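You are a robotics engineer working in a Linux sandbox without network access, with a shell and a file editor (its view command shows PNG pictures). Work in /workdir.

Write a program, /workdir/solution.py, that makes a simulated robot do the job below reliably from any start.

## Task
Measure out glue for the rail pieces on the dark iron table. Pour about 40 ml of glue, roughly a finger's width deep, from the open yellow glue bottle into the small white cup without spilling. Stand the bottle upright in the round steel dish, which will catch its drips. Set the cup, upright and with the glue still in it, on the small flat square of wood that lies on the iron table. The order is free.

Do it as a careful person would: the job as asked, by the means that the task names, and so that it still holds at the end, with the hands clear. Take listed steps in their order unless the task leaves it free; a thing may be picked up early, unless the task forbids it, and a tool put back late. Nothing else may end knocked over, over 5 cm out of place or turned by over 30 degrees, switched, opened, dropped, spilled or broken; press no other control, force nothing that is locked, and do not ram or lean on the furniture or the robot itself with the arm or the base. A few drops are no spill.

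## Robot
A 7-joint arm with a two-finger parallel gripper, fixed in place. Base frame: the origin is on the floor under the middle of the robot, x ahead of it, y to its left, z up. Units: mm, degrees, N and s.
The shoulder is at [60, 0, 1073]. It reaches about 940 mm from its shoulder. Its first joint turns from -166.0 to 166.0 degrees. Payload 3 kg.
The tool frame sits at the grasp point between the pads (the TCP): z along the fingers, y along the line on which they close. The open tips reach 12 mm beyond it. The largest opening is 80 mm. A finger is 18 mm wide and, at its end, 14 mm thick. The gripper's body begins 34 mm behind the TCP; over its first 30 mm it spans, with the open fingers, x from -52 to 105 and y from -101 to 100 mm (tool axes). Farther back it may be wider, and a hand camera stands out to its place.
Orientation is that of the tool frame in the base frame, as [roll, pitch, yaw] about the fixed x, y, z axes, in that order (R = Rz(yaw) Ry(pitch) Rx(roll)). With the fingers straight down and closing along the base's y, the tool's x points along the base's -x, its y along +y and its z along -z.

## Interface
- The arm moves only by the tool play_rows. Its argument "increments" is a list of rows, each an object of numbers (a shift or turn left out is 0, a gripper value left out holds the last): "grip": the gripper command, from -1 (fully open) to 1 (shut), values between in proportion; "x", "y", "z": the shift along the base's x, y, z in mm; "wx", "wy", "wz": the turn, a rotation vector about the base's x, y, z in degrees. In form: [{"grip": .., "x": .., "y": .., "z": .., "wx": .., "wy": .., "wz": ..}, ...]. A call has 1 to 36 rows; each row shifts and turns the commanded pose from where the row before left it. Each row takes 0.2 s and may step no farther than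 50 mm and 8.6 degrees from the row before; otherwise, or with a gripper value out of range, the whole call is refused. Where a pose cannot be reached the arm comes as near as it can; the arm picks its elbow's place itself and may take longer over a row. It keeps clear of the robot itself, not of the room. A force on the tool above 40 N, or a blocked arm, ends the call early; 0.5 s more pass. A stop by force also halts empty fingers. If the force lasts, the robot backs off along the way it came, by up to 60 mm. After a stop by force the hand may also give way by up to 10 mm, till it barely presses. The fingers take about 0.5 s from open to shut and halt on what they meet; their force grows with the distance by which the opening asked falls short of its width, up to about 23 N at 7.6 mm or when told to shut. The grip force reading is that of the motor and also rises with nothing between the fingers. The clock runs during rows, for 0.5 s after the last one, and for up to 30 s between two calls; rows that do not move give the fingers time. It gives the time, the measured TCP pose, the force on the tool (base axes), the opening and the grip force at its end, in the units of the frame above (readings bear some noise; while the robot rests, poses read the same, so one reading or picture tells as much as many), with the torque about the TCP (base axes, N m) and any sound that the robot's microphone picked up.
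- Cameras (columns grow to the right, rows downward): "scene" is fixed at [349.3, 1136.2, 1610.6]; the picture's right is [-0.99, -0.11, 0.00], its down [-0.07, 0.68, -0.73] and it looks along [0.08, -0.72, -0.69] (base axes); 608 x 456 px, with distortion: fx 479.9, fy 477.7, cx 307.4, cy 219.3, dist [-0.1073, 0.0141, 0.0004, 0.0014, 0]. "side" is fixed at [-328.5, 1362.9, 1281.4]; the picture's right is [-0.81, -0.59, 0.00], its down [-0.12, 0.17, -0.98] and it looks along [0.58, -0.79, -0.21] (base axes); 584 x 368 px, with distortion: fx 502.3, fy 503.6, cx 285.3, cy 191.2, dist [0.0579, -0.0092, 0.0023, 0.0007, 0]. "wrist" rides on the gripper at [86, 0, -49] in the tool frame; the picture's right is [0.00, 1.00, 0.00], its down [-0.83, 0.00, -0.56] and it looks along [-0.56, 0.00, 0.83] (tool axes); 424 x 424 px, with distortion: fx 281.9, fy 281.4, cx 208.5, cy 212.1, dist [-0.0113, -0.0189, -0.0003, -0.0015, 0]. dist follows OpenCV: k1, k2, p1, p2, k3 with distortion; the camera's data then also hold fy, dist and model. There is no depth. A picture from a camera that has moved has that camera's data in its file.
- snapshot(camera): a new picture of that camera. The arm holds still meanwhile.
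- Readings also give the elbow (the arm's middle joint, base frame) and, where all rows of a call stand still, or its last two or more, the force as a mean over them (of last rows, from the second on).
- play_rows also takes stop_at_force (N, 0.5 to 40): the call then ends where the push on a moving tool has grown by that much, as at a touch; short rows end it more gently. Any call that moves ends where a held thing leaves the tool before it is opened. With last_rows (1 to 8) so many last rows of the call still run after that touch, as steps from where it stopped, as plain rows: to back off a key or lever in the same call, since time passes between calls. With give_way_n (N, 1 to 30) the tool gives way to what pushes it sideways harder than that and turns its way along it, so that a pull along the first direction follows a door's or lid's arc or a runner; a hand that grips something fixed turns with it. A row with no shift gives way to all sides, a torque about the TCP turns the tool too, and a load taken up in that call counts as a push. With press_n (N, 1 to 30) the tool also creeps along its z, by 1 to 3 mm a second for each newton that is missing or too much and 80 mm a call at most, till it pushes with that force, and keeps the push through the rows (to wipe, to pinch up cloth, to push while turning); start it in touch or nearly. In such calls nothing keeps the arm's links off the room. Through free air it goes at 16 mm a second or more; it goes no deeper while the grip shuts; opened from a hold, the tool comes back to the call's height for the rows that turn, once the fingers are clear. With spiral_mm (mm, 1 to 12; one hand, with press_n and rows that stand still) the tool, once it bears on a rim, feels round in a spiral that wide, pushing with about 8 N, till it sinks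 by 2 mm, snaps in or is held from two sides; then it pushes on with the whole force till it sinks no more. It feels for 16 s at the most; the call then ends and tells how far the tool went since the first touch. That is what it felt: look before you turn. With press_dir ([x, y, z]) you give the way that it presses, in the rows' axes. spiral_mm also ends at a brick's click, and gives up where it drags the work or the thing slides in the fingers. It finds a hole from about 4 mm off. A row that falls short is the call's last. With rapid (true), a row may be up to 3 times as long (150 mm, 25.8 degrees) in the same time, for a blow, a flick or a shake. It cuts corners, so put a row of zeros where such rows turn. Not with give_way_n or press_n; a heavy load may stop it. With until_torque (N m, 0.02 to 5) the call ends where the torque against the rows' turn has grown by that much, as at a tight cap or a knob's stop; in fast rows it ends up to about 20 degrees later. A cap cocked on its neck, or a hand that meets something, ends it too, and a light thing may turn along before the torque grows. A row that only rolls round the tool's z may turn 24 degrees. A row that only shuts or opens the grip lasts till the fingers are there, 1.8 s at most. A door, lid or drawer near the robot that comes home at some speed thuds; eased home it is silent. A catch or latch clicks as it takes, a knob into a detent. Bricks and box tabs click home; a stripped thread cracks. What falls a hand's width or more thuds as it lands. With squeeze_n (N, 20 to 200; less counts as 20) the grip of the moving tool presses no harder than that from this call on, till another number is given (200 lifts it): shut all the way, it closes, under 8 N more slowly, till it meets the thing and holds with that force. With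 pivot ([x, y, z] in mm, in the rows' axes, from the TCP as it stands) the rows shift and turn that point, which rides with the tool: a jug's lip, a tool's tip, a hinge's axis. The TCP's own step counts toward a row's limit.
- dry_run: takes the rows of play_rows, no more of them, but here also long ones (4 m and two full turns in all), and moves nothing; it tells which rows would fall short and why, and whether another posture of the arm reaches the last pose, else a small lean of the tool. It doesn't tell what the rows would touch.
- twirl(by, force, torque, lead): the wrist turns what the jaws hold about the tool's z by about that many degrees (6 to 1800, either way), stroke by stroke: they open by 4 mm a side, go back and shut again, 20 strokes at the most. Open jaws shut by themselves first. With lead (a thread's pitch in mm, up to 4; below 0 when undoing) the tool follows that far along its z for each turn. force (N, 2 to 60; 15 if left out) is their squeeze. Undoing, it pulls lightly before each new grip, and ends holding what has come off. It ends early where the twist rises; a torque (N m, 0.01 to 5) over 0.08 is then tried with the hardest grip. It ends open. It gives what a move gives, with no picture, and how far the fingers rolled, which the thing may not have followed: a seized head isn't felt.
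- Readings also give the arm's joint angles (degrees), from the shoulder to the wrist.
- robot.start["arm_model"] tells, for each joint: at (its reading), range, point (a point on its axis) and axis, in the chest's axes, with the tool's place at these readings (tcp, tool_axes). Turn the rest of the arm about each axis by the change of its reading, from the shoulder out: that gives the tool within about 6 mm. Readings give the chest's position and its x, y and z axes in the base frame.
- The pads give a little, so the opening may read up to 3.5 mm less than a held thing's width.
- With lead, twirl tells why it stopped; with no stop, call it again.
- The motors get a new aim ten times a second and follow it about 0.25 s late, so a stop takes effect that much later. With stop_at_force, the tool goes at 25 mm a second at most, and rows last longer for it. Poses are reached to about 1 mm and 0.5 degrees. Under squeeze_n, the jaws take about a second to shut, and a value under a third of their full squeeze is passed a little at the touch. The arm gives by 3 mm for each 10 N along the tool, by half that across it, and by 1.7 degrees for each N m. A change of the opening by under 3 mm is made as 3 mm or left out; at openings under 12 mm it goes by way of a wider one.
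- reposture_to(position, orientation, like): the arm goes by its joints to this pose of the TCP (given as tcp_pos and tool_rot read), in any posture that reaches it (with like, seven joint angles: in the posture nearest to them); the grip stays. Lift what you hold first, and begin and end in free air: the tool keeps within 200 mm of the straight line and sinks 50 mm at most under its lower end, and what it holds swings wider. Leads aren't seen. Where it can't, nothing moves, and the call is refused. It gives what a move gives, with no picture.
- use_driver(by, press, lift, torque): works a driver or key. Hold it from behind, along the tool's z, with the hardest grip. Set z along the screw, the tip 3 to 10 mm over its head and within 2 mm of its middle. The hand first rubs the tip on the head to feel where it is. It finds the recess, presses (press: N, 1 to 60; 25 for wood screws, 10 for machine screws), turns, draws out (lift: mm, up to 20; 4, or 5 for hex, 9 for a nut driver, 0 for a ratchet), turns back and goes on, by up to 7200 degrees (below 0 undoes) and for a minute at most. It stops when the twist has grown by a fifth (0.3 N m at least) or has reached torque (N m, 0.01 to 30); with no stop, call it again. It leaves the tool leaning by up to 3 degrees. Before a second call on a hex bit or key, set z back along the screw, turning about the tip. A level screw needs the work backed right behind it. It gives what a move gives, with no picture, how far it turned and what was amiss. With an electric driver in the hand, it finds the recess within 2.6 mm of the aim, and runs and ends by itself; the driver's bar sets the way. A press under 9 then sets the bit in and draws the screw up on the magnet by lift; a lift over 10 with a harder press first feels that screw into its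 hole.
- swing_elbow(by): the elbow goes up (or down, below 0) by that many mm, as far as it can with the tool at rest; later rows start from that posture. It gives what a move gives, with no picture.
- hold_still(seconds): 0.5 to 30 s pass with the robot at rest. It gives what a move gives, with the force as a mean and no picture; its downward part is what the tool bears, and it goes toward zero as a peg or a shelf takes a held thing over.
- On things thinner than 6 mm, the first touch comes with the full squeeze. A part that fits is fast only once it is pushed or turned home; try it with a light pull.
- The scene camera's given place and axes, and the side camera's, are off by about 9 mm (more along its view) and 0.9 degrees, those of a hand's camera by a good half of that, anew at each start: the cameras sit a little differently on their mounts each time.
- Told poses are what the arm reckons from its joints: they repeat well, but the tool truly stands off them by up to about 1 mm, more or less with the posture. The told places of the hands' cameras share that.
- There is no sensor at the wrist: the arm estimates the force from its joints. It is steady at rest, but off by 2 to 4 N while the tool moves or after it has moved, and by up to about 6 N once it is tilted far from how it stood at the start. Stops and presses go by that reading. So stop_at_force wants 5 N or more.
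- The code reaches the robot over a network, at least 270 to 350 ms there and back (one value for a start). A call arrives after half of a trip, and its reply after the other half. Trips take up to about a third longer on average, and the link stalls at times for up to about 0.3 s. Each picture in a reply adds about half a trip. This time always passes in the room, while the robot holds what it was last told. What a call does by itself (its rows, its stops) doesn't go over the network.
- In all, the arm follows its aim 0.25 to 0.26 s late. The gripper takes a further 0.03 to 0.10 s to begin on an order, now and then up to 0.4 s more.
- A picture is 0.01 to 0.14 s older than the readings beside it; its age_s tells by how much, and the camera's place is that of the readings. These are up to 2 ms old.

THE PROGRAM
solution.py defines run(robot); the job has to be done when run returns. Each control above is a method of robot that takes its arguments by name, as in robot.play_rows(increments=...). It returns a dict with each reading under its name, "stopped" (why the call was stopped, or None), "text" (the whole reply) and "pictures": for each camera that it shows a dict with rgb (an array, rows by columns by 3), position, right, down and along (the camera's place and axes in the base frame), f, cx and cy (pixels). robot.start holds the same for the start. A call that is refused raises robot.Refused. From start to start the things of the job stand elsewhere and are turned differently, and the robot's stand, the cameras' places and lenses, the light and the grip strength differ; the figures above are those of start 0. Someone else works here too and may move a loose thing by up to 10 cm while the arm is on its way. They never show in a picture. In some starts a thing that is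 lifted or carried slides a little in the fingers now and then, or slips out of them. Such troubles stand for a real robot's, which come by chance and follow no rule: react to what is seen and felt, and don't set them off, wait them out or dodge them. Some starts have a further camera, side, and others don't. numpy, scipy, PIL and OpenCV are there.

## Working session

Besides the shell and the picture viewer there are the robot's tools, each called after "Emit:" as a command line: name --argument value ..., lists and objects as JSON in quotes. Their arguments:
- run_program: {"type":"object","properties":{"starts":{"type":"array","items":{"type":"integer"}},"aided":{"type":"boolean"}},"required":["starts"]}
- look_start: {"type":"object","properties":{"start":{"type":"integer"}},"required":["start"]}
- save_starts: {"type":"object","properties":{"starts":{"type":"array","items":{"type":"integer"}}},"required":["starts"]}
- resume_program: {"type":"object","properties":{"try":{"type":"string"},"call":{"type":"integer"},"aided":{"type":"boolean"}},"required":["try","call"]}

Start 0 reads:
time_s: 0.0
tcp_pos: [121.5, 360.3, 1232.6]
tool_rot: [179.9, 0.1, -179.9]
contact_force: [0.0, 0.0, 0.0]
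torque: [0.0, 0.0, 0.0]
width: 80.1
grasp_force: 0.0
joint angles: [72.2, -34.7, 5.9, 127.9, 3.3, 86.6, 76.7]
elbow: [18.0, -105.1, 1379.1]
chest position: [-0.1, -0.0, 1072.9]
chest axes: [[1.0, 0.0, 0.0], [0.0, 1.0, 0.0], [0.0, 0.0, 1.0]]
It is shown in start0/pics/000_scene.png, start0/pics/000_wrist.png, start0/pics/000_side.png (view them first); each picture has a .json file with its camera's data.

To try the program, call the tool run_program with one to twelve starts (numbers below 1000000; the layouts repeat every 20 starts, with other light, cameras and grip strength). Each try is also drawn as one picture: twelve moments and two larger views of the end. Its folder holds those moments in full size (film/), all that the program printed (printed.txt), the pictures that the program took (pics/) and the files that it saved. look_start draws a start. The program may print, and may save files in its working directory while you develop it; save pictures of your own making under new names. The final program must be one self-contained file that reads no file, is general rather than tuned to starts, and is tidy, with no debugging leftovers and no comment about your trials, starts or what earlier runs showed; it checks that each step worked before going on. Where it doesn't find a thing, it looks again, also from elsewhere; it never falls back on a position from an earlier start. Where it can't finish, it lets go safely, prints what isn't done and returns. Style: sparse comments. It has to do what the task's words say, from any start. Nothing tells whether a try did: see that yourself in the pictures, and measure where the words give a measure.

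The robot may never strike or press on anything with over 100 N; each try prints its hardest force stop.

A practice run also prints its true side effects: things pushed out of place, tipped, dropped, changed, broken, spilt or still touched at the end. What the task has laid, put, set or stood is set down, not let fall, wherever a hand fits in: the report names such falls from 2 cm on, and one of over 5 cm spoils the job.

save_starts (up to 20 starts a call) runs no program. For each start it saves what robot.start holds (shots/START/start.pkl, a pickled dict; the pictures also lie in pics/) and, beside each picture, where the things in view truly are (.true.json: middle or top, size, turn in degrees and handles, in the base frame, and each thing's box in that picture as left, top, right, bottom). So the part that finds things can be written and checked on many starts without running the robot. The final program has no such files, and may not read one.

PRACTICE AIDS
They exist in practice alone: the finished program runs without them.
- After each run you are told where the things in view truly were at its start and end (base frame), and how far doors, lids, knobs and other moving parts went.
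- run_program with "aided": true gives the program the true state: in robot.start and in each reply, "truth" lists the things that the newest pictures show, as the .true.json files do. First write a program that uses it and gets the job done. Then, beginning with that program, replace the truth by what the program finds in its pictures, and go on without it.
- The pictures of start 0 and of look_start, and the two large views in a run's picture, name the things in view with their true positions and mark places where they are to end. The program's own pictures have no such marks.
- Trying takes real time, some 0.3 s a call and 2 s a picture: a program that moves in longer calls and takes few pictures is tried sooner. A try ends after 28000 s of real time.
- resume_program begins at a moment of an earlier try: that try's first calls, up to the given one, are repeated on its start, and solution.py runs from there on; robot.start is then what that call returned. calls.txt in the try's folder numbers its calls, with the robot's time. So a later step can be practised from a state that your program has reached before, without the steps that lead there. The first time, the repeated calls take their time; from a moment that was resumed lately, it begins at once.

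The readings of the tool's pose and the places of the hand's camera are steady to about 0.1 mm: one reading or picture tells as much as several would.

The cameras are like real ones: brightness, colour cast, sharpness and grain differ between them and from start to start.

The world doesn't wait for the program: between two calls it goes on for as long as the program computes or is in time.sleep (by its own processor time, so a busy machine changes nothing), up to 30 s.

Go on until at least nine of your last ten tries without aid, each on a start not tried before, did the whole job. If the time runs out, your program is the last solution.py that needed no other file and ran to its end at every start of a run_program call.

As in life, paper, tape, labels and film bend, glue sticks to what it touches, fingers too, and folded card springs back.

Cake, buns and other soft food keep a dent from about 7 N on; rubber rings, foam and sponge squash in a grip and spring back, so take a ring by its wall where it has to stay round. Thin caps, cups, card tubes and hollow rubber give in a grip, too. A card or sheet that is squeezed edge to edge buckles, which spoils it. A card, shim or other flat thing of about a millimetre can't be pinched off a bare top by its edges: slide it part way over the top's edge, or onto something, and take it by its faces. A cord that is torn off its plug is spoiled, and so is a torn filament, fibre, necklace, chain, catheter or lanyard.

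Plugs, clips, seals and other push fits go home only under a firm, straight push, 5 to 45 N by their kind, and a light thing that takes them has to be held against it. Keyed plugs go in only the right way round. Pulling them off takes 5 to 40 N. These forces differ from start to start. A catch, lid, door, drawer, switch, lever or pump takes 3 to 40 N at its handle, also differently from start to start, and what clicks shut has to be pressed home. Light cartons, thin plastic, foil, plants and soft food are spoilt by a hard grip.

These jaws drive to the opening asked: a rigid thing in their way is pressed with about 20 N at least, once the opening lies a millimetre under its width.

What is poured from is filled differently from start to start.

```bash
cd /workdir; ls -laR . | head -50; cat start0/pics/*.json; nproc; free -g; python3 -V
```

```text
.:
total 16
drwxr-xr-x  4 agent agent 4096 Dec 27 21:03 .
drwxr-xr-x 22 root  root  4096 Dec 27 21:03 ..
drwxr-xr-x  2 agent agent 4096 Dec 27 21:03 pics
drwxr-xr-x  3 agent agent 4096 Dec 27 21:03 start0

./pics:
total 8
drwxr-xr-x 2 agent agent 4096 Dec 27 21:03 .
drwxr-xr-x 4 agent agent 4096 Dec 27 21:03 ..

./start0:
total 12
drwxr-xr-x 3 agent agent 4096 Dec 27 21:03 .
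drwxr-xr-x 4 agent agent 4096 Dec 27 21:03 ..
drwxr-xr-x 2 agent agent 4096 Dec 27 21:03 pics

./start0/pics:
total 976
drwxr-xr-x 2 agent agent   4096 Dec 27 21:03 .
drwxr-xr-x 3 agent agent   4096 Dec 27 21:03 ..
-rw-r--r-- 1 agent agent    274 Jan  1  1970 000_scene.json
-rw-r--r-- 1 agent agent 436421 Jan  1  1970 000_scene.png
-rw-r--r-- 1 agent agent    275 Jan  1  1970 000_side.json
-rw-r--r-- 1 agent agent 288197 Jan  1  1970 000_side.png
-rw-r--r-- 1 agent agent    272 Jan  1  1970 000_wrist.json
-rw-r--r-- 1 agent agent 248816 Jan  1  1970 000_wrist.png
{"position": [349.3, 1136.2, 1610.6], "right": [-0.9942, -0.108, 0.0], "down": [-0.074, 0.6814, -0.7282], "along": [0.0786, -0.7239, -0.6854], "f": 479.9, "cx": 307.4, "cy": 219.3, "fy": 477.7, "dist": [-0.1073, 0.0141, 0.0004, 0.0014, 0], "model": "radial", "age_s": 0.095}{"position": [-328.5, 1362.9, 1281.4], "right": [-0.807, -0.5906, 0.0], "down": [-0.125, 0.1708, -0.9773], "along": [0.5772, -0.7887, -0.2116], "f": 502.3, "cx": 285.3, "cy": 191.2, "fy": 503.6, "dist": [0.0579, -0.0092, 0.0023, 0.0007, 0], "model": "radial", "age_s": 0.097}{"position": [35.7, 359.7, 1282.0], "right": [-0.0028, 1.0, 0.002], "down": [0.8266, 0.0011, 0.5627], "along": [0.5627, 0.0033, -0.8266], "f": 281.9, "cx": 208.5, "cy": 212.1, "fy": 281.4, "dist": [-0.0113, -0.0189, -0.0003, -0.0015, 0], "model": "radial", "age_s": 0.024}2
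               total        used        free      shared  buff/cache   available
Mem:               3           0           3           0           0           3
Swap:              0           0           0
Python 3.13.15
```

View /workdir/start0/pics/000_scene.png

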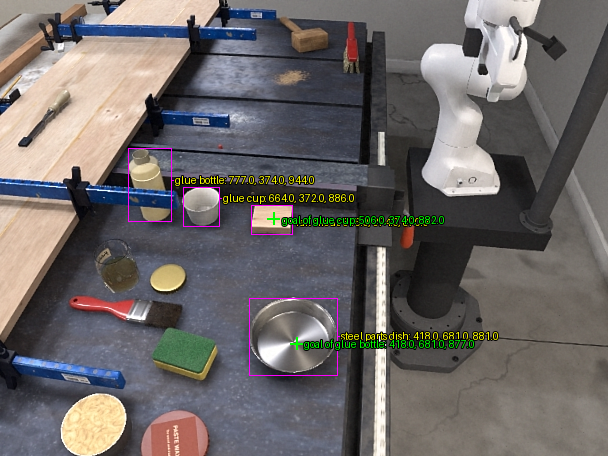

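View /workdir/start0/pics/000_wrist.png

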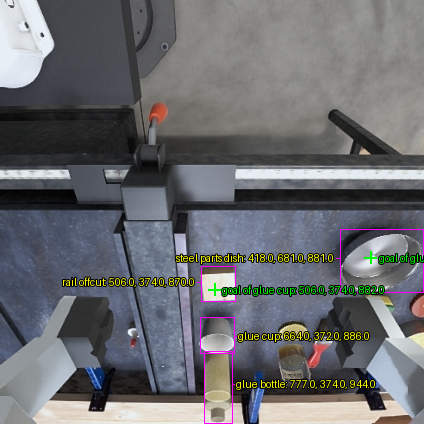

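View /workdir/start0/pics/000_side.png

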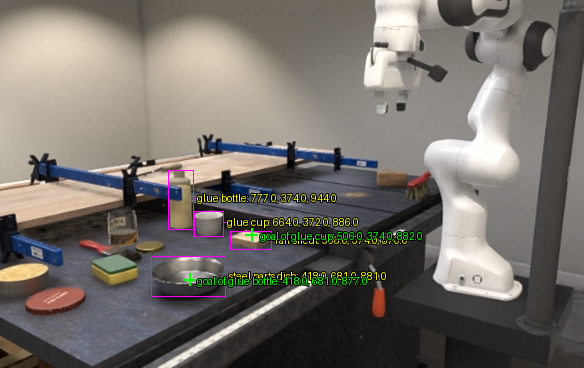

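Emit:
save_starts --starts '[0,1,2,3,4,5,6,7,8,9,10,11,12,13,14,15,16,17,18,19]'

```text
shots/0: start.pkl, pics/000_scene.true.json, pics/000_wrist.true.json, pics/000_side.true.json
shots/1: start.pkl, pics/000_scene.true.json, pics/000_wrist.true.json, pics/000_side.true.json
shots/2: start.pkl, pics/000_scene.true.json, pics/000_wrist.true.json, pics/000_side.true.json
shots/3: start.pkl, pics/000_scene.true.json, pics/000_wrist.true.json, pics/000_side.true.json
shots/4: start.pkl, pics/000_scene.true.json, pics/000_wrist.true.json, pics/000_side.true.json
shots/5: start.pkl, pics/000_scene.true.json, pics/000_wrist.true.json, pics/000_side.true.json
shots/6: start.pkl, pics/000_scene.true.json, pics/000_wrist.true.json, pics/000_side.true.json
shots/7: start.pkl, pics/000_scene.true.json, pics/000_wrist.true.json, pics/000_side.true.json
shots/8: start.pkl, pics/000_scene.true.json, pics/000_wrist.true.json, pics/000_side.true.json
shots/9: start.pkl, pics/000_scene.true.json, pics/000_wrist.true.json, pics/000_side.true.json
shots/10: start.pkl, pics/000_scene.true.json, pics/000_wrist.true.json, pics/000_side.true.json
shots/11: start.pkl, pics/000_scene.true.json, pics/000_wrist.true.json, pics/000_side.true.json
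shots/12: start.pkl, pics/000_scene.true.json, pics/000_wrist.true.json, pics/000_side.true.json
shots/13: start.pkl, pics/000_scene.true.json, pics/000_wrist.true.json, pics/000_side.true.json
shots/14: start.pkl, pics/000_scene.true.json, pics/000_wrist.true.json, pics/000_side.true.json
shots/15: start.pkl, pics/000_scene.true.json, pics/000_wrist.true.json, pics/000_side.true.json
shots/16: start.pkl, pics/000_scene.true.json, pics/000_wrist.true.json, pics/000_side.true.json
shots/17: start.pkl, pics/000_scene.true.json, pics/000_wrist.true.json, pics/000_side.true.json
shots/18: start.pkl, pics/000_scene.true.json, pics/000_wrist.true.json, pics/000_side.true.json
shots/19: start.pkl, pics/000_scene.true.json, pics/000_wrist.true.json, pics/000_side.true.json
```

```bash
cd /workdir; ls shots/0 shots/0/pics; cat shots/0/pics/000_scene.true.json; echo; cat shots/0/pics/000_wrist.true.json; echo; python3 -c "
import pickle,numpy as np
d=pickle.load(open('shots/0/start.pkl','rb'))
for k,v in d.items():
    if k=='pictures':
        for c,p in v.items(): print(c,{a:(b if a!='rgb' else b.shape) for a,b in p.items()})
    else: print(k,v)
"; pip list 2>/dev/null
```

```text
shots/0:
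pics
start.pkl

shots/0/pics:
000_scene.json
000_scene.png
000_scene.true.json
000_side.json
000_side.png
000_side.true.json
000_wrist.json
000_wrist.png
000_wrist.true.json
{"time_s": 0.0, "things": [{"name": "glue bottle", "centre": [777.0, 374.0, 944.0], "size": [64.0, 64.0, 168.0], "yaw": 29.0, "tilt": 0, "foot_top_z": [860.0, 1028.0], "box": [128, 148, 171, 221]}, {"name": "glue cup", "centre": [664.0, 372.0, 886.0], "size": [82.0, 80.0, 53.0], "yaw": -178.0, "tilt": 0, "foot_top_z": [860.0, 913.0], "box": [183, 187, 219, 226]}, {"name": "steel parts dish", "centre": [418.0, 681.0, 881.0], "size": [150.0, 146.0, 42.0], "yaw": -164.0, "tilt": 0, "foot_top_z": [860.0, 902.0], "box": [249, 298, 337, 375]}, {"name": "rail offcut", "centre": [506.0, 374.0, 870.0], "size": [85.0, 70.0, 20.0], "yaw": 4.0, "tilt": 0, "foot_top_z": [860.0, 879.0], "box": [251, 205, 292, 234]}]}
{"time_s": 0.0, "things": [{"name": "glue bottle", "centre": [777.0, 374.0, 944.0], "size": [64.0, 64.0, 168.0], "yaw": 29.0, "tilt": 0, "foot_top_z": [860.0, 1028.0], "box": [204, 351, 232, 423]}, {"name": "glue cup", "centre": [664.0, 372.0, 886.0], "size": [82.0, 80.0, 53.0], "yaw": -178.0, "tilt": 0, "foot_top_z": [860.0, 913.0], "box": [200, 317, 234, 353]}, {"name": "steel parts dish", "centre": [418.0, 681.0, 881.0], "size": [150.0, 146.0, 42.0], "yaw": -164.0, "tilt": 0, "foot_top_z": [860.0, 902.0], "box": [340, 229, 423, 292]}, {"name": "rail offcut", "centre": [506.0, 374.0, 870.0], "size": [85.0, 70.0, 20.0], "yaw": 4.0, "tilt": 0, "foot_top_z": [860.0, 879.0], "box": [201, 266, 235, 301]}]}
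stopped None
text time_s: 0.0
tcp_pos: [121.5, 360.3, 1232.6]
tool_rot: [179.9, 0.1, -179.9]
contact_force: [0.0, 0.0, 0.0]
torque: [0.0, 0.0, 0.0]
width: 80.1
grasp_force: 0.0
joint angles: [72.2, -34.7, 5.9, 127.9, 3.3, 86.6, 76.7]
elbow: [18.0, -105.1, 1379.1]
chest position: [-0.1, -0.0, 1072.9]
chest axes: [[1.0, 0.0, 0.0], [0.0, 1.0, 0.0], [0.0, 0.0, 1.0]]
time_s 0.0
tcp_pos [121.5, 360.3, 1232.6]
tool_rot [179.9, 0.1, -179.9]
contact_force [0.0, 0.0, 0.0]
torque [0.0, 0.0, 0.0]
width 80.1
grasp_force 0.0
joint angles [72.2, -34.7, 5.9, 127.9, 3.3, 86.6, 76.7]
elbow [18.0, -105.1, 1379.1]
chest position [-0.1, -0.0, 1072.9]
chest axes [[1.0, 0.0, 0.0], [0.0, 1.0, 0.0], [0.0, 0.0, 1.0]]
scene {'position': array([ 349.3, 1136.2, 1610.6]), 'right': array([-0.9942, -0.108 ,  0.    ]), 'down': array([-0.074 ,  0.6814, -0.7282]), 'along': array([ 0.0786, -0.7239, -0.6854]), 'f': 479.9, 'cx': 307.4, 'cy': 219.3, 'fy': 477.7, 'dist': array([-0.1073,  0.0141,  0.0004,  0.0014,  0.    ]), 'model': 'radial', 'age_s': 0.095, 'rgb': (456, 608, 3)}
wrist {'position': array([  35.7,  359.7, 1282. ]), 'right': array([-0.0028,  1.    ,  0.002 ]), 'down': array([0.8266, 0.0011, 0.5627]), 'along': array([ 0.5627,  0.0033, -0.8266]), 'f': 281.9, 'cx': 208.5, 'cy': 212.1, 'fy': 281.4, 'dist': array([-0.0113, -0.0189, -0.0003, -0.0015,  0.    ]), 'model': 'radial', 'age_s': 0.024, 'rgb': (424, 424, 3)}
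side {'position': array([-328.5, 1362.9, 1281.4]), 'right': array([-0.807 , -0.5906,  0.    ]), 'down': array([-0.125 ,  0.1708, -0.9773]), 'along': array([ 0.5772, -0.7887, -0.2116]), 'f': 502.3, 'cx': 285.3, 'cy': 191.2, 'fy': 503.6, 'dist': array([ 0.0579, -0.0092,  0.0023,  0.0007,  0.    ]), 'model': 'radial', 'age_s': 0.097, 'rgb': (368, 584, 3)}
arm_model {'at': [72.18, -34.74, 5.87, 127.9, 3.31, 86.61, 76.68], 'range': [[-164.0, 164.0], [-99.0, 99.0], [-164.0, 164.0], [6.0, 174.0], [-164.0, 164.0], [-33.0, 179.0], [-209.0, 119.0]], 'point': [[60.0, 0.0, 0.0], [60.0, 0.0, 0.0], [4.9, -171.4, 259.7], [17.5, -104.6, 306.4], [101.3, 274.3, 366.6], [101.3, 274.3, 366.6], [121.5, 360.2, 259.7]], 'axis': [[0.0, 0.0, 1.0], [-0.952, 0.306, 0.0], [-0.1743, -0.5425, 0.8218], [-0.9728, 0.2244, -0.0583], [0.2277, 0.972, -0.0576], [-0.9737, 0.228, -0.0006], [0.0009, 0.0014, -1.0]], 'slides': [False, False, False, False, False, False, False], 'tcp': [121.6, 360.3, 159.7], 'tool_axes': [[-1.0, -0.0024, -0.0009], [-0.0024, 1.0, 0.0013], [0.0009, 0.0014, -1.0]]}
```

```bash
cd /workdir; cat > tab.py <<'E'
import pickle,json,numpy as np,glob
for s in range(20):
    d=pickle.load(open(f'shots/{s}/start.pkl','rb'))
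    print(s,d['tcp_pos'],d['tool_rot'],d['chest position'],d['joint angles'],[k for k in d if k in('scene','side','wrist')], d['scene']['position'],d['scene']['rgb'].shape,d['wrist']['rgb'].shape,d['wrist']['f'])
    T={}
    for f in glob.glob(f'shots/{s}/pics/*.true.json'):
        for t in json.load(open(f))['things']: T[t['name']]=t
    for n in sorted(T):
        t=T[n];print('    ',n,t['centre'],t['size'],t['yaw'],t['foot_top_z'])
E
python3 tab.py; python3 -c "import cv2,scipy,numpy;print(cv2.__version__,scipy.__version__,numpy.__version__)"; python3 -c "import matplotlib"; python3 -c "import torch"; python3 -c "import sklearn"; which gcc g++ cc
```

```text
4.12.0 1.16.1 2.3.5Traceback (most recent call last):
  File "/workdir/tab.py", line 4, in <module>
    print(s,d['tcp_pos'],d['tool_rot'],d['chest position'],d['joint angles'],[k for k in d if k in('scene','side','wrist')], d['scene']['position'],d['scene']['rgb'].shape,d['wrist']['rgb'].shape,d['wrist']['f'])
                                                                                                                             ~^^^^^^^^^
KeyError: 'scene'
Traceback (most recent call last):
  File "<string>", line 1, in <module>
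    import matplotlib
ModuleNotFoundError: No module named 'matplotlib'
Traceback (most recent call last):
  File "<string>", line 1, in <module>
    import torch
ModuleNotFoundError: No module named 'torch'
Traceback (most recent call last):
  File "<string>", line 1, in <module>
    import sklearn
ModuleNotFoundError: No module named 'sklearn'
which: no gcc in (/usr/local/sbin:/usr/local/bin:/usr/sbin:/usr/bin:/sbin:/bin)
which: no g++ in (/usr/local/sbin:/usr/local/bin:/usr/sbin:/usr/bin:/sbin:/bin)
which: no cc in (/usr/local/sbin:/usr/local/bin:/usr/sbin:/usr/bin:/sbin:/bin)
```

```bash
cd /workdir; mkdir -p v; cat > mont.py <<'E'
import pickle,numpy as np,cv2,sys
def mont(ims,cols,scale=1):
    h=max(i.shape[0] for i in ims);w=max(i.shape[1] for i in ims)
    rows=(len(ims)+cols-1)//cols
    M=np.zeros((rows*h,cols*w,3),np.uint8)
    for k,i in enumerate(ims):
        M[k//cols*h:k//cols*h+i.shape[0],k%cols*w:k%cols*w+i.shape[1]]=i
    if scale!=1:M=cv2.resize(M,None,fx=scale,fy=scale,interpolation=cv2.INTER_CUBIC)
    return M
if __name__=='__main__':
  for cam in('scene','wrist','side'):
    for g in range(0,20,6):
        ims=[]
        for s in range(g,min(g+6,20)):
            d=pickle.load(open(f'shots/{s}/start.pkl','rb'))
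            im=d[cam]['rgb'][:,:,::-1].copy()
            cv2.putText(im,str(s),(5,20),0,.7,(0,255,0),2);ims.append(im)
        cv2.imwrite(f'v/{cam}{g}.png',mont(ims,3))
E
python3 mont.py
```

```text
Traceback (most recent call last):
  File "/workdir/mont.py", line 16, in <module>
    im=d[cam]['rgb'][:,:,::-1].copy()
       ~^^^^^
KeyError: 'scene'
```

```bash
cd /workdir; sed -i "s/d\['scene'\]/d['pictures']['scene']/g; s/d\['wrist'\]/d['pictures']['wrist']/g; s/for k in d if/for k in d['pictures'] if/" tab.py; sed -i "s/d\[cam\]/d['pictures'][cam]/" mont.py; python3 tab.py; python3 mont.py
```

```text
0 [121.5, 360.3, 1232.6] [179.9, 0.1, -179.9] [-0.1, -0.0, 1072.9] [72.2, -34.7, 5.9, 127.9, 3.3, 86.6, 76.7] ['scene', 'wrist', 'side'] [ 349.3 1136.2 1610.6] (456, 608, 3) (424, 424, 3) 281.9
     glue bottle [777.0, 374.0, 944.0] [64.0, 64.0, 168.0] 29.0 [860.0, 1028.0]
     glue cup [664.0, 372.0, 886.0] [82.0, 80.0, 53.0] -178.0 [860.0, 913.0]
     rail offcut [506.0, 374.0, 870.0] [85.0, 70.0, 20.0] 4.0 [860.0, 879.0]
     steel parts dish [418.0, 681.0, 881.0] [150.0, 146.0, 42.0] -164.0 [860.0, 902.0]
1 [237.0, -313.1, 1143.6] [180.0, 0.0, -180.0] [-0.1, 0.0, 1072.9] [-57.4, -36.2, -2.5, 142.1, -1.6, 74.1, -59.0] ['scene', 'wrist', 'side'] [ 930.   367.5 1583. ] (456, 608, 3) (424, 424, 3) 281.9
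     glue bottle [764.0, -306.0, 944.0] [64.0, 64.0, 168.0] -128.0 [860.0, 1028.0]
     glue cup [660.0, -215.0, 886.0] [82.0, 80.0, 53.0] 134.0 [860.0, 913.0]
     nozzle cap [560.0, -387.0, 886.0] [39.0, 39.0, 52.0] 45.0 [860.0, 912.0]
     rail offcut [500.0, -29.0, 870.0] [85.0, 70.0, 20.0] -88.0 [860.0, 879.0]
     red nozzle cover [560.0, -387.0, 907.0] [14.0, 14.0, 16.0] 45.0 [900.0, 915.0]
     steel parts dish [701.0, 30.0, 881.0] [150.0, 146.0, 42.0] 70.0 [860.0, 902.0]
2 [233.6, 375.0, 1222.9] [-179.9, 0.0, -180.0] [0.0, -0.0, 1072.9] [60.8, -26.3, 3.4, 122.9, 1.5, 83.4, 63.7] ['scene', 'wrist', 'side'] [1008.2  184.3 1677.2] (456, 608, 3) (424, 424, 3) 281.9
     glue bottle [848.0, 370.0, 944.0] [64.0, 64.0, 168.0] -179.0 [860.0, 1028.0]
     glue cup [635.0, 406.0, 886.0] [82.0, 80.0, 53.0] -64.0 [860.0, 913.0]
     rail offcut [443.0, 421.0, 870.0] [85.0, 70.0, 20.0] -101.0 [860.0, 879.0]
     steel parts dish [542.0, 595.0, 881.0] [150.0, 146.0, 42.0] 87.0 [860.0, 902.0]
3 [381.7, -149.2, 1184.5] [-180.0, 0.1, 180.0] [0.0, -0.2, 1072.9] [-21.4, -37.4, -2.6, 137.0, -1.6, 80.3, -23.2] ['scene', 'wrist', 'side'] [ 930.   424.3 1598.2] (456, 608, 3) (424, 424, 3) 281.9Traceback (most recent call last):
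  File "/workdir/tab.py", line 9, in <module>
    t=T[n];print('    ',n,t['centre'],t['size'],t['yaw'],t['foot_top_z'])
                                      ~^^^^^^^^
KeyError: 'size'
```

```bash
cd /workdir; sed -i "s/t\['centre'\],t\['size'\],t\['yaw'\],t\['foot_top_z'\]/{k:v for k,v in t.items() if k not in('name','box','tilt')}/" tab.py; python3 tab.py
```

```text
0 [121.5, 360.3, 1232.6] [179.9, 0.1, -179.9] [-0.1, -0.0, 1072.9] [72.2, -34.7, 5.9, 127.9, 3.3, 86.6, 76.7] ['scene', 'wrist', 'side'] [ 349.3 1136.2 1610.6] (456, 608, 3) (424, 424, 3) 281.9
     glue bottle {'centre': [777.0, 374.0, 944.0], 'size': [64.0, 64.0, 168.0], 'yaw': 29.0, 'foot_top_z': [860.0, 1028.0]}
     glue cup {'centre': [664.0, 372.0, 886.0], 'size': [82.0, 80.0, 53.0], 'yaw': -178.0, 'foot_top_z': [860.0, 913.0]}
     rail offcut {'centre': [506.0, 374.0, 870.0], 'size': [85.0, 70.0, 20.0], 'yaw': 4.0, 'foot_top_z': [860.0, 879.0]}
     steel parts dish {'centre': [418.0, 681.0, 881.0], 'size': [150.0, 146.0, 42.0], 'yaw': -164.0, 'foot_top_z': [860.0, 902.0]}
1 [237.0, -313.1, 1143.6] [180.0, 0.0, -180.0] [-0.1, 0.0, 1072.9] [-57.4, -36.2, -2.5, 142.1, -1.6, 74.1, -59.0] ['scene', 'wrist', 'side'] [ 930.   367.5 1583. ] (456, 608, 3) (424, 424, 3) 281.9
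     glue bottle {'centre': [764.0, -306.0, 944.0], 'size': [64.0, 64.0, 168.0], 'yaw': -128.0, 'foot_top_z': [860.0, 1028.0]}
     glue cup {'centre': [660.0, -215.0, 886.0], 'size': [82.0, 80.0, 53.0], 'yaw': 134.0, 'foot_top_z': [860.0, 913.0]}
     nozzle cap {'centre': [560.0, -387.0, 886.0], 'size': [39.0, 39.0, 52.0], 'yaw': 45.0, 'foot_top_z': [860.0, 912.0]}
     rail offcut {'centre': [500.0, -29.0, 870.0], 'size': [85.0, 70.0, 20.0], 'yaw': -88.0, 'foot_top_z': [860.0, 879.0]}
     red nozzle cover {'centre': [560.0, -387.0, 907.0], 'size': [14.0, 14.0, 16.0], 'yaw': 45.0, 'foot_top_z': [900.0, 915.0]}
     steel parts dish {'centre': [701.0, 30.0, 881.0], 'size': [150.0, 146.0, 42.0], 'yaw': 70.0, 'foot_top_z': [860.0, 902.0]}
2 [233.6, 375.0, 1222.9] [-179.9, 0.0, -180.0] [0.0, -0.0, 1072.9] [60.8, -26.3, 3.4, 122.9, 1.5, 83.4, 63.7] ['scene', 'wrist', 'side'] [1008.2  184.3 1677.2] (456, 608, 3) (424, 424, 3) 281.9
     glue bottle {'centre': [848.0, 370.0, 944.0], 'size': [64.0, 64.0, 168.0], 'yaw': -179.0, 'foot_top_z': [860.0, 1028.0]}
     glue cup {'centre': [635.0, 406.0, 886.0], 'size': [82.0, 80.0, 53.0], 'yaw': -64.0, 'foot_top_z': [860.0, 913.0]}
     rail offcut {'centre': [443.0, 421.0, 870.0], 'size': [85.0, 70.0, 20.0], 'yaw': -101.0, 'foot_top_z': [860.0, 879.0]}
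     steel parts dish {'centre': [542.0, 595.0, 881.0], 'size': [150.0, 146.0, 42.0], 'yaw': 87.0, 'foot_top_z': [860.0, 902.0]}
3 [381.7, -149.2, 1184.5] [-180.0, 0.1, 180.0] [0.0, -0.2, 1072.9] [-21.4, -37.4, -2.6, 137.0, -1.6, 80.3, -23.2] ['scene', 'wrist', 'side'] [ 930.   424.3 1598.2] (456, 608, 3) (424, 424, 3) 281.9
     fence {'centre': [640.0, -348.0, 891.0], 'handles': [[407.0, -117.0, 902.0]], 'moves': 'slides', 'axis': [0.71, 0.71, 0.0], 'now': 0.0, 'shut_open': [-920.0, 570.0]}
     fence lock lever {'centre': [285.0, 6.0, 777.0], 'handles': [[274.0, 17.0, 728.0]], 'moves': 'turns', 'axis': [0.71, 0.71, 0.0], 'pivot': [303.0, -11.0, 838.0], 'now': -0.0, 'shut_open': [0.0, 75.0]}
     glue bottle {'centre': [787.0, -329.0, 944.0], 'size': [64.0, 64.0, 168.0], 'yaw': 84.0, 'foot_top_z': [860.0, 1028.0]}
     glue cup {'centre': [700.0, -255.0, 886.0], 'size': [82.0, 80.0, 53.0], 'yaw': 110.0, 'foot_top_z': [860.0, 913.0]}
     nozzle cap {'centre': [561.0, -387.0, 886.0], 'size': [39.0, 39.0, 52.0], 'yaw': 45.0, 'foot_top_z': [860.0, 912.0]}
     rail offcut {'centre': [577.0, -112.0, 870.0], 'size': [85.0, 70.0, 20.0], 'yaw': -144.0, 'foot_top_z': [860.0, 879.0]}
     red nozzle cover {'centre': [561.0, -387.0, 907.0], 'size': [14.0, 14.0, 16.0], 'yaw': 45.0, 'foot_top_z': [900.0, 915.0]}
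     steel parts dish {'centre': [699.0, 95.0, 881.0], 'size': [150.0, 146.0, 42.0], 'yaw': 123.0, 'foot_top_z': [860.0, 902.0]}
4 [372.2, -204.5, 1199.8] [179.9, -0.1, 180.0] [-0.1, -0.1, 1072.8] [-24.8, -33.9, -6.4, 132.0, -3.6, 81.8, -29.6] ['scene', 'wrist', 'side'] [1296.3 -352.5 1459.4] (456, 608, 3) (424, 424, 3) 281.9
     fence {'centre': [640.0, -348.0, 891.0], 'handles': [[407.0, -117.0, 902.0]], 'moves': 'slides', 'axis': [0.71, 0.71, 0.0], 'now': 0.0, 'shut_open': [-920.0, 570.0]}
     glue bottle {'centre': [788.0, -364.0, 944.0], 'size': [64.0, 64.0, 168.0], 'yaw': -114.0, 'foot_top_z': [860.0, 1028.0]}
     glue cup {'centre': [662.0, -197.0, 886.0], 'size': [82.0, 80.0, 53.0], 'yaw': -62.0, 'foot_top_z': [860.0, 913.0]}
     nozzle cap {'centre': [560.0, -387.0, 886.0], 'size': [39.0, 39.0, 52.0], 'yaw': 45.0, 'foot_top_z': [860.0, 912.0]}
     rail offcut {'centre': [542.0, 14.0, 870.0], 'size': [85.0, 70.0, 20.0], 'yaw': 6.0, 'foot_top_z': [860.0, 879.0]}
     red nozzle cover {'centre': [560.0, -387.0, 907.0], 'size': [14.0, 14.0, 16.0], 'yaw': 45.0, 'foot_top_z': [900.0, 915.0]}
     steel parts dish {'centre': [721.0, 104.0, 881.0], 'size': [150.0, 146.0, 42.0], 'yaw': -52.0, 'foot_top_z': [860.0, 902.0]}
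5 [256.6, 411.6, 1154.8] [-180.0, 0.0, -179.9] [0.1, 0.1, 1073.0] [70.3, -18.8, -5.2, 126.2, -1.8, 72.5, 65.8] ['scene', 'wrist', 'side'] [ 581.5  899.5 1691.2] (456, 608, 3) (424, 424, 3) 281.9
     glue bottle {'centre': [709.0, 465.0, 944.0], 'size': [64.0, 64.0, 168.0], 'yaw': -18.0, 'foot_top_z': [860.0, 1028.0]}
     glue cup {'centre': [572.0, 446.0, 886.0], 'size': [82.0, 80.0, 53.0], 'yaw': 121.0, 'foot_top_z': [860.0, 913.0]}
     jar of finishing oil {'centre': [534.0, 569.0, 903.0], 'size': [72.0, 72.0, 86.0], 'yaw': 135.0, 'foot_top_z': [860.0, 946.0]}
     oil brush {'centre': [456.0, 598.0, 868.0], 'size': [220.0, 51.0, 17.0], 'yaw': -137.0, 'foot_top_z': [860.0, 877.0], 'handles': [[503.0, 641.0, 868.0]]}
     oil jar lid {'centre': [474.0, 495.0, 865.0], 'size': [72.0, 70.0, 11.0], 'yaw': 135.0, 'foot_top_z': [860.0, 871.0]}
     rail offcut {'centre': [453.0, 231.0, 870.0], 'size': [85.0, 70.0, 20.0], 'yaw': 95.0, 'foot_top_z': [860.0, 879.0]}
     steel parts dish {'centre': [231.0, 383.0, 881.0], 'size': [150.0, 146.0, 42.0], 'yaw': -15.0, 'foot_top_z': [860.0, 902.0]}
     tin of paste wax {'centre': [262.0, 728.0, 878.0], 'size': [100.0, 100.0, 36.0], 'yaw': 135.0, 'foot_top_z': [860.0, 896.0]}
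     wax sponge {'centre': [297.0, 552.0, 876.0], 'corners': [[277.0, 501.0, 863.0], [351.0, 553.0, 863.0], [316.0, 602.0, 877.0], [243.0, 550.0, 889.0]], 'top_z': 892.0}
     wax tin lid {'centre': [173.0, 640.0, 866.0], 'size': [106.0, 104.0, 12.0], 'yaw': 155.0, 'foot_top_z': [860.0, 872.0]}
6 [81.6, 450.4, 1154.0] [180.0, 0.0, -180.0] [0.0, 0.1, 1073.0] [65.0, -20.9, 19.5, 127.0, 7.2, 72.9, 81.2] ['scene', 'wrist', 'side'] [ 965.8  641.3 1755.8] (456, 608, 3) (424, 424, 3) 281.9
     glue bottle {'centre': [867.0, 372.0, 944.0], 'size': [64.0, 64.0, 168.0], 'yaw': 154.0, 'foot_top_z': [860.0, 1028.0]}
     glue cup {'centre': [427.0, 498.0, 886.0], 'size': [82.0, 80.0, 53.0], 'yaw': 74.0, 'foot_top_z': [860.0, 913.0]}
     rail offcut {'centre': [472.0, 375.0, 870.0], 'size': [85.0, 70.0, 20.0], 'yaw': 63.0, 'foot_top_z': [860.0, 879.0]}
     steel parts dish {'centre': [588.0, 550.0, 881.0], 'size': [150.0, 146.0, 42.0], 'yaw': 90.0, 'foot_top_z': [860.0, 902.0]}
7 [227.6, 337.3, 1216.7] [180.0, 0.0, 180.0] [-0.1, -0.1, 1072.9] [70.7, -33.0, -5.4, 129.0, -2.9, 83.9, 66.6] ['scene', 'wrist', 'side'] [ 817.1  -95.8 1717.7] (456, 608, 3) (424, 424, 3) 281.9
     fence lock lever {'centre': [247.0, 256.0, 777.0], 'handles': [[232.0, 256.0, 728.0]], 'moves': 'turns', 'axis': [0.0, 1.0, 0.0], 'pivot': [272.0, 256.0, 838.0], 'now': -0.0, 'shut_open': [0.0, 75.0]}
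     glue bottle {'centre': [811.0, 163.0, 944.0], 'size': [64.0, 64.0, 168.0], 'yaw': 122.0, 'foot_top_z': [860.0, 1028.0]}
     glue cup {'centre': [717.0, 370.0, 886.0], 'size': [82.0, 80.0, 53.0], 'yaw': 94.0, 'foot_top_z': [860.0, 913.0]}
     rail offcut {'centre': [406.0, 570.0, 870.0], 'size': [85.0, 70.0, 20.0], 'yaw': -9.0, 'foot_top_z': [860.0, 879.0]}
     steel parts dish {'centre': [551.0, 468.0, 881.0], 'size': [150.0, 146.0, 42.0], 'yaw': -97.0, 'foot_top_z': [860.0, 902.0]}
8 [360.0, 189.5, 1230.6] [180.0, 0.0, 180.0] [-0.0, -0.0, 1073.1] [25.0, -36.6, 5.2, 129.5, 3.1, 87.0, 29.0] ['scene', 'wrist', 'side'] [ 789.1  845.6 1654.6] (456, 608, 3) (424, 424, 3) 281.9
     glue bottle {'centre': [714.0, 372.0, 944.0], 'size': [64.0, 64.0, 168.0], 'yaw': 69.0, 'foot_top_z': [860.0, 1028.0]}
     glue cup {'centre': [581.0, 356.0, 886.0], 'size': [82.0, 80.0, 53.0], 'yaw': 105.0, 'foot_top_z': [860.0, 913.0]}
     rail offcut {'centre': [429.0, 385.0, 870.0], 'size': [85.0, 70.0, 20.0], 'yaw': -86.0, 'foot_top_z': [860.0, 879.0]}
     red nozzle cover {'centre': [670.0, 173.0, 907.0], 'size': [14.0, 14.0, 16.0], 'yaw': 90.0, 'foot_top_z': [900.0, 915.0]}
     steel parts dish {'centre': [397.0, 571.0, 881.0], 'size': [150.0, 146.0, 42.0], 'yaw': 51.0, 'foot_top_z': [860.0, 902.0]}
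9 [307.4, 312.7, 1151.4] [-180.0, 0.0, -180.0] [-0.1, 0.0, 1072.9] [54.3, -29.0, -2.3, 135.6, -1.1, 73.3, 52.6] ['scene', 'wrist', 'side'] [ 944.9 1010.2 1489.7] (456, 608, 3) (424, 424, 3) 281.9
     fence lock lever {'centre': [197.0, 256.0, 777.0], 'handles': [[182.0, 256.0, 728.0]], 'moves': 'turns', 'axis': [0.0, 1.0, 0.0], 'pivot': [222.0, 256.0, 838.0], 'now': -0.0, 'shut_open': [0.0, 75.0]}
     glue bottle {'centre': [812.0, 348.0, 944.0], 'size': [64.0, 64.0, 168.0], 'yaw': 29.0, 'foot_top_z': [860.0, 1028.0]}
     glue cup {'centre': [580.0, 418.0, 886.0], 'size': [82.0, 80.0, 53.0], 'yaw': -49.0, 'foot_top_z': [860.0, 913.0]}
     rail offcut {'centre': [391.0, 466.0, 870.0], 'size': [85.0, 70.0, 20.0], 'yaw': -115.0, 'foot_top_z': [860.0, 879.0]}
     steel parts dish {'centre': [426.0, 633.0, 881.0], 'size': [150.0, 146.0, 42.0], 'yaw': 67.0, 'foot_top_z': [860.0, 902.0]}
10 [340.2, -214.1, 1242.3] [-180.0, 0.0, -180.0] [-0.0, 0.1, 1073.0] [-26.5, -36.9, -7.6, 127.8, -4.6, 88.8, -32.5] ['scene', 'wrist', 'side'] [ 705.2  573.1 1549.3] (456, 608, 3) (424, 424, 3) 281.9
     glue bottle {'centre': [694.0, -248.0, 944.0], 'size': [64.0, 64.0, 168.0], 'yaw': -100.0, 'foot_top_z': [860.0, 1028.0]}
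     glue cup {'centre': [659.0, -69.0, 886.0], 'size': [82.0, 80.0, 53.0], 'yaw': 154.0, 'foot_top_z': [860.0, 913.0]}
     rail offcut {'centre': [554.0, 49.0, 870.0], 'size': [85.0, 70.0, 20.0], 'yaw': -30.0, 'foot_top_z': [860.0, 879.0]}
     red nozzle cover {'centre': [560.0, -387.0, 907.0], 'size': [14.0, 14.0, 16.0], 'yaw': 45.0, 'foot_top_z': [900.0, 915.0]}
     steel parts dish {'centre': [721.0, 109.0, 881.0], 'size': [150.0, 146.0, 42.0], 'yaw': 29.0, 'foot_top_z': [860.0, 902.0]}
11 [261.3, -316.5, 1192.8] [180.0, 0.0, 180.0] [-0.0, 0.1, 1072.9] [-27.6, -36.8, -22.6, 132.6, -13.4, 82.3, -44.2] ['scene', 'wrist', 'side'] [ 880.6  413.1 1561.5] (456, 608, 3) (424, 424, 3) 281.9
     glue bottle {'centre': [757.0, -337.0, 944.0], 'size': [64.0, 64.0, 168.0], 'yaw': -146.0, 'foot_top_z': [860.0, 1028.0]}
     glue cup {'centre': [710.0, -231.0, 886.0], 'size': [82.0, 80.0, 53.0], 'yaw': 72.0, 'foot_top_z': [860.0, 913.0]}
     nozzle cap {'centre': [560.0, -387.0, 886.0], 'size': [39.0, 39.0, 52.0], 'yaw': 45.0, 'foot_top_z': [860.0, 912.0]}
     rail offcut {'centre': [513.0, -77.0, 870.0], 'size': [85.0, 70.0, 20.0], 'yaw': -38.0, 'foot_top_z': [860.0, 879.0]}
     red nozzle cover {'centre': [560.0, -387.0, 907.0], 'size': [14.0, 14.0, 16.0], 'yaw': 45.0, 'foot_top_z': [900.0, 915.0]}
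     steel parts dish {'centre': [686.0, 45.0, 881.0], 'size': [150.0, 146.0, 42.0], 'yaw': 126.0, 'foot_top_z': [860.0, 902.0]}
12 [215.4, 330.0, 1202.8] [-179.9, -0.1, 179.9] [0.0, 0.0, 1073.0] [85.2, -36.7, -15.2, 132.5, -9.0, 83.4, 74.1] ['scene', 'wrist', 'side'] [ 551.2  -49.1 1628.5] (456, 608, 3) (424, 424, 3) 281.9
     fence lock lever {'centre': [197.0, 256.0, 777.0], 'handles': [[182.0, 256.0, 728.0]], 'moves': 'turns', 'axis': [0.0, 1.0, 0.0], 'pivot': [222.0, 256.0, 838.0], 'now': -0.0, 'shut_open': [0.0, 75.0]}
     glue bottle {'centre': [572.0, 414.0, 944.0], 'size': [64.0, 64.0, 168.0], 'yaw': 16.0, 'foot_top_z': [860.0, 1028.0]}
     glue cup {'centre': [687.0, 419.0, 886.0], 'size': [82.0, 80.0, 53.0], 'yaw': -107.0, 'foot_top_z': [860.0, 913.0]}
     rail offcut {'centre': [447.0, 385.0, 870.0], 'size': [85.0, 70.0, 20.0], 'yaw': -5.0, 'foot_top_z': [860.0, 879.0]}
     steel parts dish {'centre': [434.0, 580.0, 881.0], 'size': [150.0, 146.0, 42.0], 'yaw': 117.0, 'foot_top_z': [860.0, 902.0]}
13 [318.5, 262.6, 1158.6] [-180.0, 0.0, 180.0] [-0.1, -0.1, 1072.8] [48.0, -34.7, -2.1, 138.9, -1.2, 75.8, 46.6] ['scene', 'wrist', 'side'] [ 180.  1047.5 1467.5] (456, 608, 3) (424, 424, 3) 281.9
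     fence lock lever {'centre': [247.0, 206.0, 777.0], 'handles': [[232.0, 206.0, 728.0]], 'moves': 'turns', 'axis': [0.0, 1.0, 0.0], 'pivot': [272.0, 206.0, 838.0], 'now': -0.0, 'shut_open': [0.0, 75.0]}
     glue bottle {'centre': [769.0, 306.0, 944.0], 'size': [64.0, 64.0, 168.0], 'yaw': -156.0, 'foot_top_z': [860.0, 1028.0]}
     glue cup {'centre': [590.0, 429.0, 886.0], 'size': [82.0, 80.0, 53.0], 'yaw': 94.0, 'foot_top_z': [860.0, 913.0]}
     rail offcut {'centre': [446.0, 338.0, 870.0], 'size': [85.0, 70.0, 20.0], 'yaw': 52.0, 'foot_top_z': [860.0, 879.0]}
     steel parts dish {'centre': [470.0, 604.0, 881.0], 'size': [150.0, 146.0, 42.0], 'yaw': -146.0, 'foot_top_z': [860.0, 902.0]}
14 [407.0, 315.1, 1159.8] [180.0, 0.0, -179.9] [-0.1, 0.1, 1072.9] [40.6, -16.5, 1.5, 123.4, 0.5, 73.1, 41.8] ['scene', 'wrist', 'side'] [1032.3  574.6 1669.5] (456, 608, 3) (424, 424, 3) 281.9
     fence {'centre': [699.0, 256.0, 891.0], 'handles': [[370.0, 255.0, 902.0]], 'moves': 'slides', 'axis': [0.0, 1.0, 0.0], 'now': 0.0, 'shut_open': [-920.0, 570.0]}
     fence lock lever {'centre': [197.0, 256.0, 777.0], 'handles': [[182.0, 256.0, 728.0]], 'moves': 'turns', 'axis': [0.0, 1.0, 0.0], 'pivot': [222.0, 256.0, 838.0], 'now': -0.0, 'shut_open': [0.0, 75.0]}
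     glue bottle {'centre': [764.0, 154.0, 944.0], 'size': [64.0, 64.0, 168.0], 'yaw': 124.0, 'foot_top_z': [860.0, 1028.0]}
     glue cup {'centre': [677.0, 434.0, 886.0], 'size': [82.0, 80.0, 53.0], 'yaw': 21.0, 'foot_top_z': [860.0, 913.0]}
     nozzle cap {'centre': [670.0, 173.0, 886.0], 'size': [39.0, 39.0, 52.0], 'yaw': 90.0, 'foot_top_z': [860.0, 912.0]}
     rail offcut {'centre': [501.0, 369.0, 870.0], 'size': [85.0, 70.0, 20.0], 'yaw': 15.0, 'foot_top_z': [860.0, 879.0]}
     red nozzle cover {'centre': [670.0, 173.0, 907.0], 'size': [14.0, 14.0, 16.0], 'yaw': 90.0, 'foot_top_z': [900.0, 915.0]}
     steel parts dish {'centre': [500.0, 570.0, 881.0], 'size': [150.0, 146.0, 42.0], 'yaw': 90.0, 'foot_top_z': [860.0, 902.0]}
15 [404.8, 31.6, 1227.3] [-180.0, -0.1, -179.9] [-0.1, 0.1, 1072.9] [0.9, -38.0, 3.0, 131.1, 1.9, 87.0, 3.1] ['scene', 'wrist', 'side'] [ 988.6 -716.3 1903.3] (456, 608, 3) (424, 424, 3) 281.9
     glue bottle {'centre': [706.0, -255.0, 944.0], 'size': [64.0, 64.0, 168.0], 'yaw': -151.0, 'foot_top_z': [860.0, 1028.0]}
     glue cup {'centre': [642.0, -124.0, 886.0], 'size': [82.0, 80.0, 53.0], 'yaw': 144.0, 'foot_top_z': [860.0, 913.0]}
     rail offcut {'centre': [485.0, -16.0, 870.0], 'size': [85.0, 70.0, 20.0], 'yaw': -36.0, 'foot_top_z': [860.0, 879.0]}
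     steel parts dish {'centre': [695.0, 120.0, 881.0], 'size': [150.0, 146.0, 42.0], 'yaw': 37.0, 'foot_top_z': [860.0, 902.0]}
16 [237.7, 330.6, 1180.1] [180.0, 0.0, 180.0] [-0.0, 0.0, 1073.0] [16.6, -42.1, 33.6, 133.8, 21.9, 83.6, 40.3] ['scene', 'wrist', 'side'] [-330.8  985.4 1527.6] (456, 608, 3) (424, 424, 3) 281.9
     fence {'centre': [348.0, 640.0, 891.0], 'handles': [[117.0, 407.0, 902.0]], 'moves': 'slides', 'axis': [-0.71, 0.71, 0.0], 'now': 0.0, 'shut_open': [-920.0, 570.0]}
     glue bottle {'centre': [322.0, 783.0, 944.0], 'size': [64.0, 64.0, 168.0], 'yaw': -111.0, 'foot_top_z': [860.0, 1028.0]}
     glue cup {'centre': [212.0, 651.0, 886.0], 'size': [82.0, 80.0, 53.0], 'yaw': -83.0, 'foot_top_z': [860.0, 913.0]}
     nozzle cap {'centre': [387.0, 561.0, 886.0], 'size': [39.0, 39.0, 52.0], 'yaw': 135.0, 'foot_top_z': [860.0, 912.0]}
     rail offcut {'centre': [89.0, 540.0, 870.0], 'size': [85.0, 70.0, 20.0], 'yaw': 38.0, 'foot_top_z': [860.0, 879.0]}
     red nozzle cover {'centre': [387.0, 561.0, 907.0], 'size': [14.0, 14.0, 16.0], 'yaw': 135.0, 'foot_top_z': [900.0, 915.0]}
     steel parts dish {'centre': [-11.0, 697.0, 881.0], 'size': [150.0, 146.0, 42.0], 'yaw': 131.0, 'foot_top_z': [860.0, 902.0]}
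17 [292.4, -289.2, 1212.5] [180.0, 0.1, -179.9] [0.0, 0.1, 1073.0] [-31.0, -35.4, -15.0, 130.3, -8.6, 84.2, -42.5] ['scene', 'wrist', 'side'] [ 561.2  459.5 1708.3] (456, 608, 3) (424, 424, 3) 281.9
     glue bottle {'centre': [748.0, -303.0, 944.0], 'size': [64.0, 64.0, 168.0], 'yaw': 73.0, 'foot_top_z': [860.0, 1028.0]}
     glue cup {'centre': [709.0, -145.0, 886.0], 'size': [82.0, 80.0, 53.0], 'yaw': 0.0, 'foot_top_z': [860.0, 913.0]}
     nozzle cap {'centre': [560.0, -387.0, 886.0], 'size': [39.0, 39.0, 52.0], 'yaw': 45.0, 'foot_top_z': [860.0, 912.0]}
     rail offcut {'centre': [564.0, -71.0, 870.0], 'size': [85.0, 70.0, 20.0], 'yaw': 59.0, 'foot_top_z': [860.0, 879.0]}
     red nozzle cover {'centre': [560.0, -387.0, 907.0], 'size': [14.0, 14.0, 16.0], 'yaw': 45.0, 'foot_top_z': [900.0, 915.0]}
     steel parts dish {'centre': [685.0, 119.0, 881.0], 'size': [150.0, 146.0, 42.0], 'yaw': 100.0, 'foot_top_z': [860.0, 902.0]}
18 [303.4, -252.9, 1165.1] [179.9, 0.1, 179.9] [0.0, 0.1, 1073.0] [-26.0, -39.7, -15.6, 140.0, -9.9, 78.9, -36.1] ['scene', 'wrist', 'side'] [ 290.4  471.9 1503.7] (456, 608, 3) (424, 424, 3) 281.9
     fence {'centre': [640.0, -348.0, 891.0], 'handles': [[407.0, -117.0, 902.0]], 'moves': 'slides', 'axis': [0.71, 0.71, 0.0], 'now': 0.0, 'shut_open': [-920.0, 570.0]}
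     glue bottle {'centre': [770.0, -312.0, 944.0], 'size': [64.0, 64.0, 168.0], 'yaw': 21.0, 'foot_top_z': [860.0, 1028.0]}
     glue cup {'centre': [730.0, -201.0, 886.0], 'size': [82.0, 80.0, 53.0], 'yaw': 129.0, 'foot_top_z': [860.0, 913.0]}
     nozzle cap {'centre': [561.0, -387.0, 886.0], 'size': [39.0, 39.0, 52.0], 'yaw': 45.0, 'foot_top_z': [860.0, 912.0]}
     rail offcut {'centre': [543.0, -74.0, 870.0], 'size': [85.0, 70.0, 20.0], 'yaw': 165.0, 'foot_top_z': [860.0, 879.0]}
     red nozzle cover {'centre': [561.0, -387.0, 907.0], 'size': [14.0, 14.0, 16.0], 'yaw': 45.0, 'foot_top_z': [900.0, 915.0]}
     steel parts dish {'centre': [692.0, 45.0, 881.0], 'size': [150.0, 146.0, 42.0], 'yaw': 110.0, 'foot_top_z': [860.0, 902.0]}
19 [378.5, -48.2, 1218.6] [-180.0, 0.0, -180.0] [-0.1, 0.0, 1072.8] [-3.2, -42.7, -3.7, 135.3, -2.5, 87.4, -5.8] ['scene', 'wrist', 'side'] [ 655.3 -620.1 1713.7] (456, 608, 3) (424, 424, 3) 281.9
     glue bottle {'centre': [799.0, -356.0, 944.0], 'size': [64.0, 64.0, 168.0], 'yaw': -39.0, 'foot_top_z': [860.0, 1028.0]}
     glue cup {'centre': [685.0, -200.0, 886.0], 'size': [82.0, 80.0, 53.0], 'yaw': 73.0, 'foot_top_z': [860.0, 913.0]}
     rail offcut {'centre': [489.0, -30.0, 870.0], 'size': [85.0, 70.0, 20.0], 'yaw': -60.0, 'foot_top_z': [860.0, 879.0]}
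     steel parts dish {'centre': [696.0, 68.0, 881.0], 'size': [150.0, 146.0, 42.0], 'yaw': -149.0, 'foot_top_z': [860.0, 902.0]}
```

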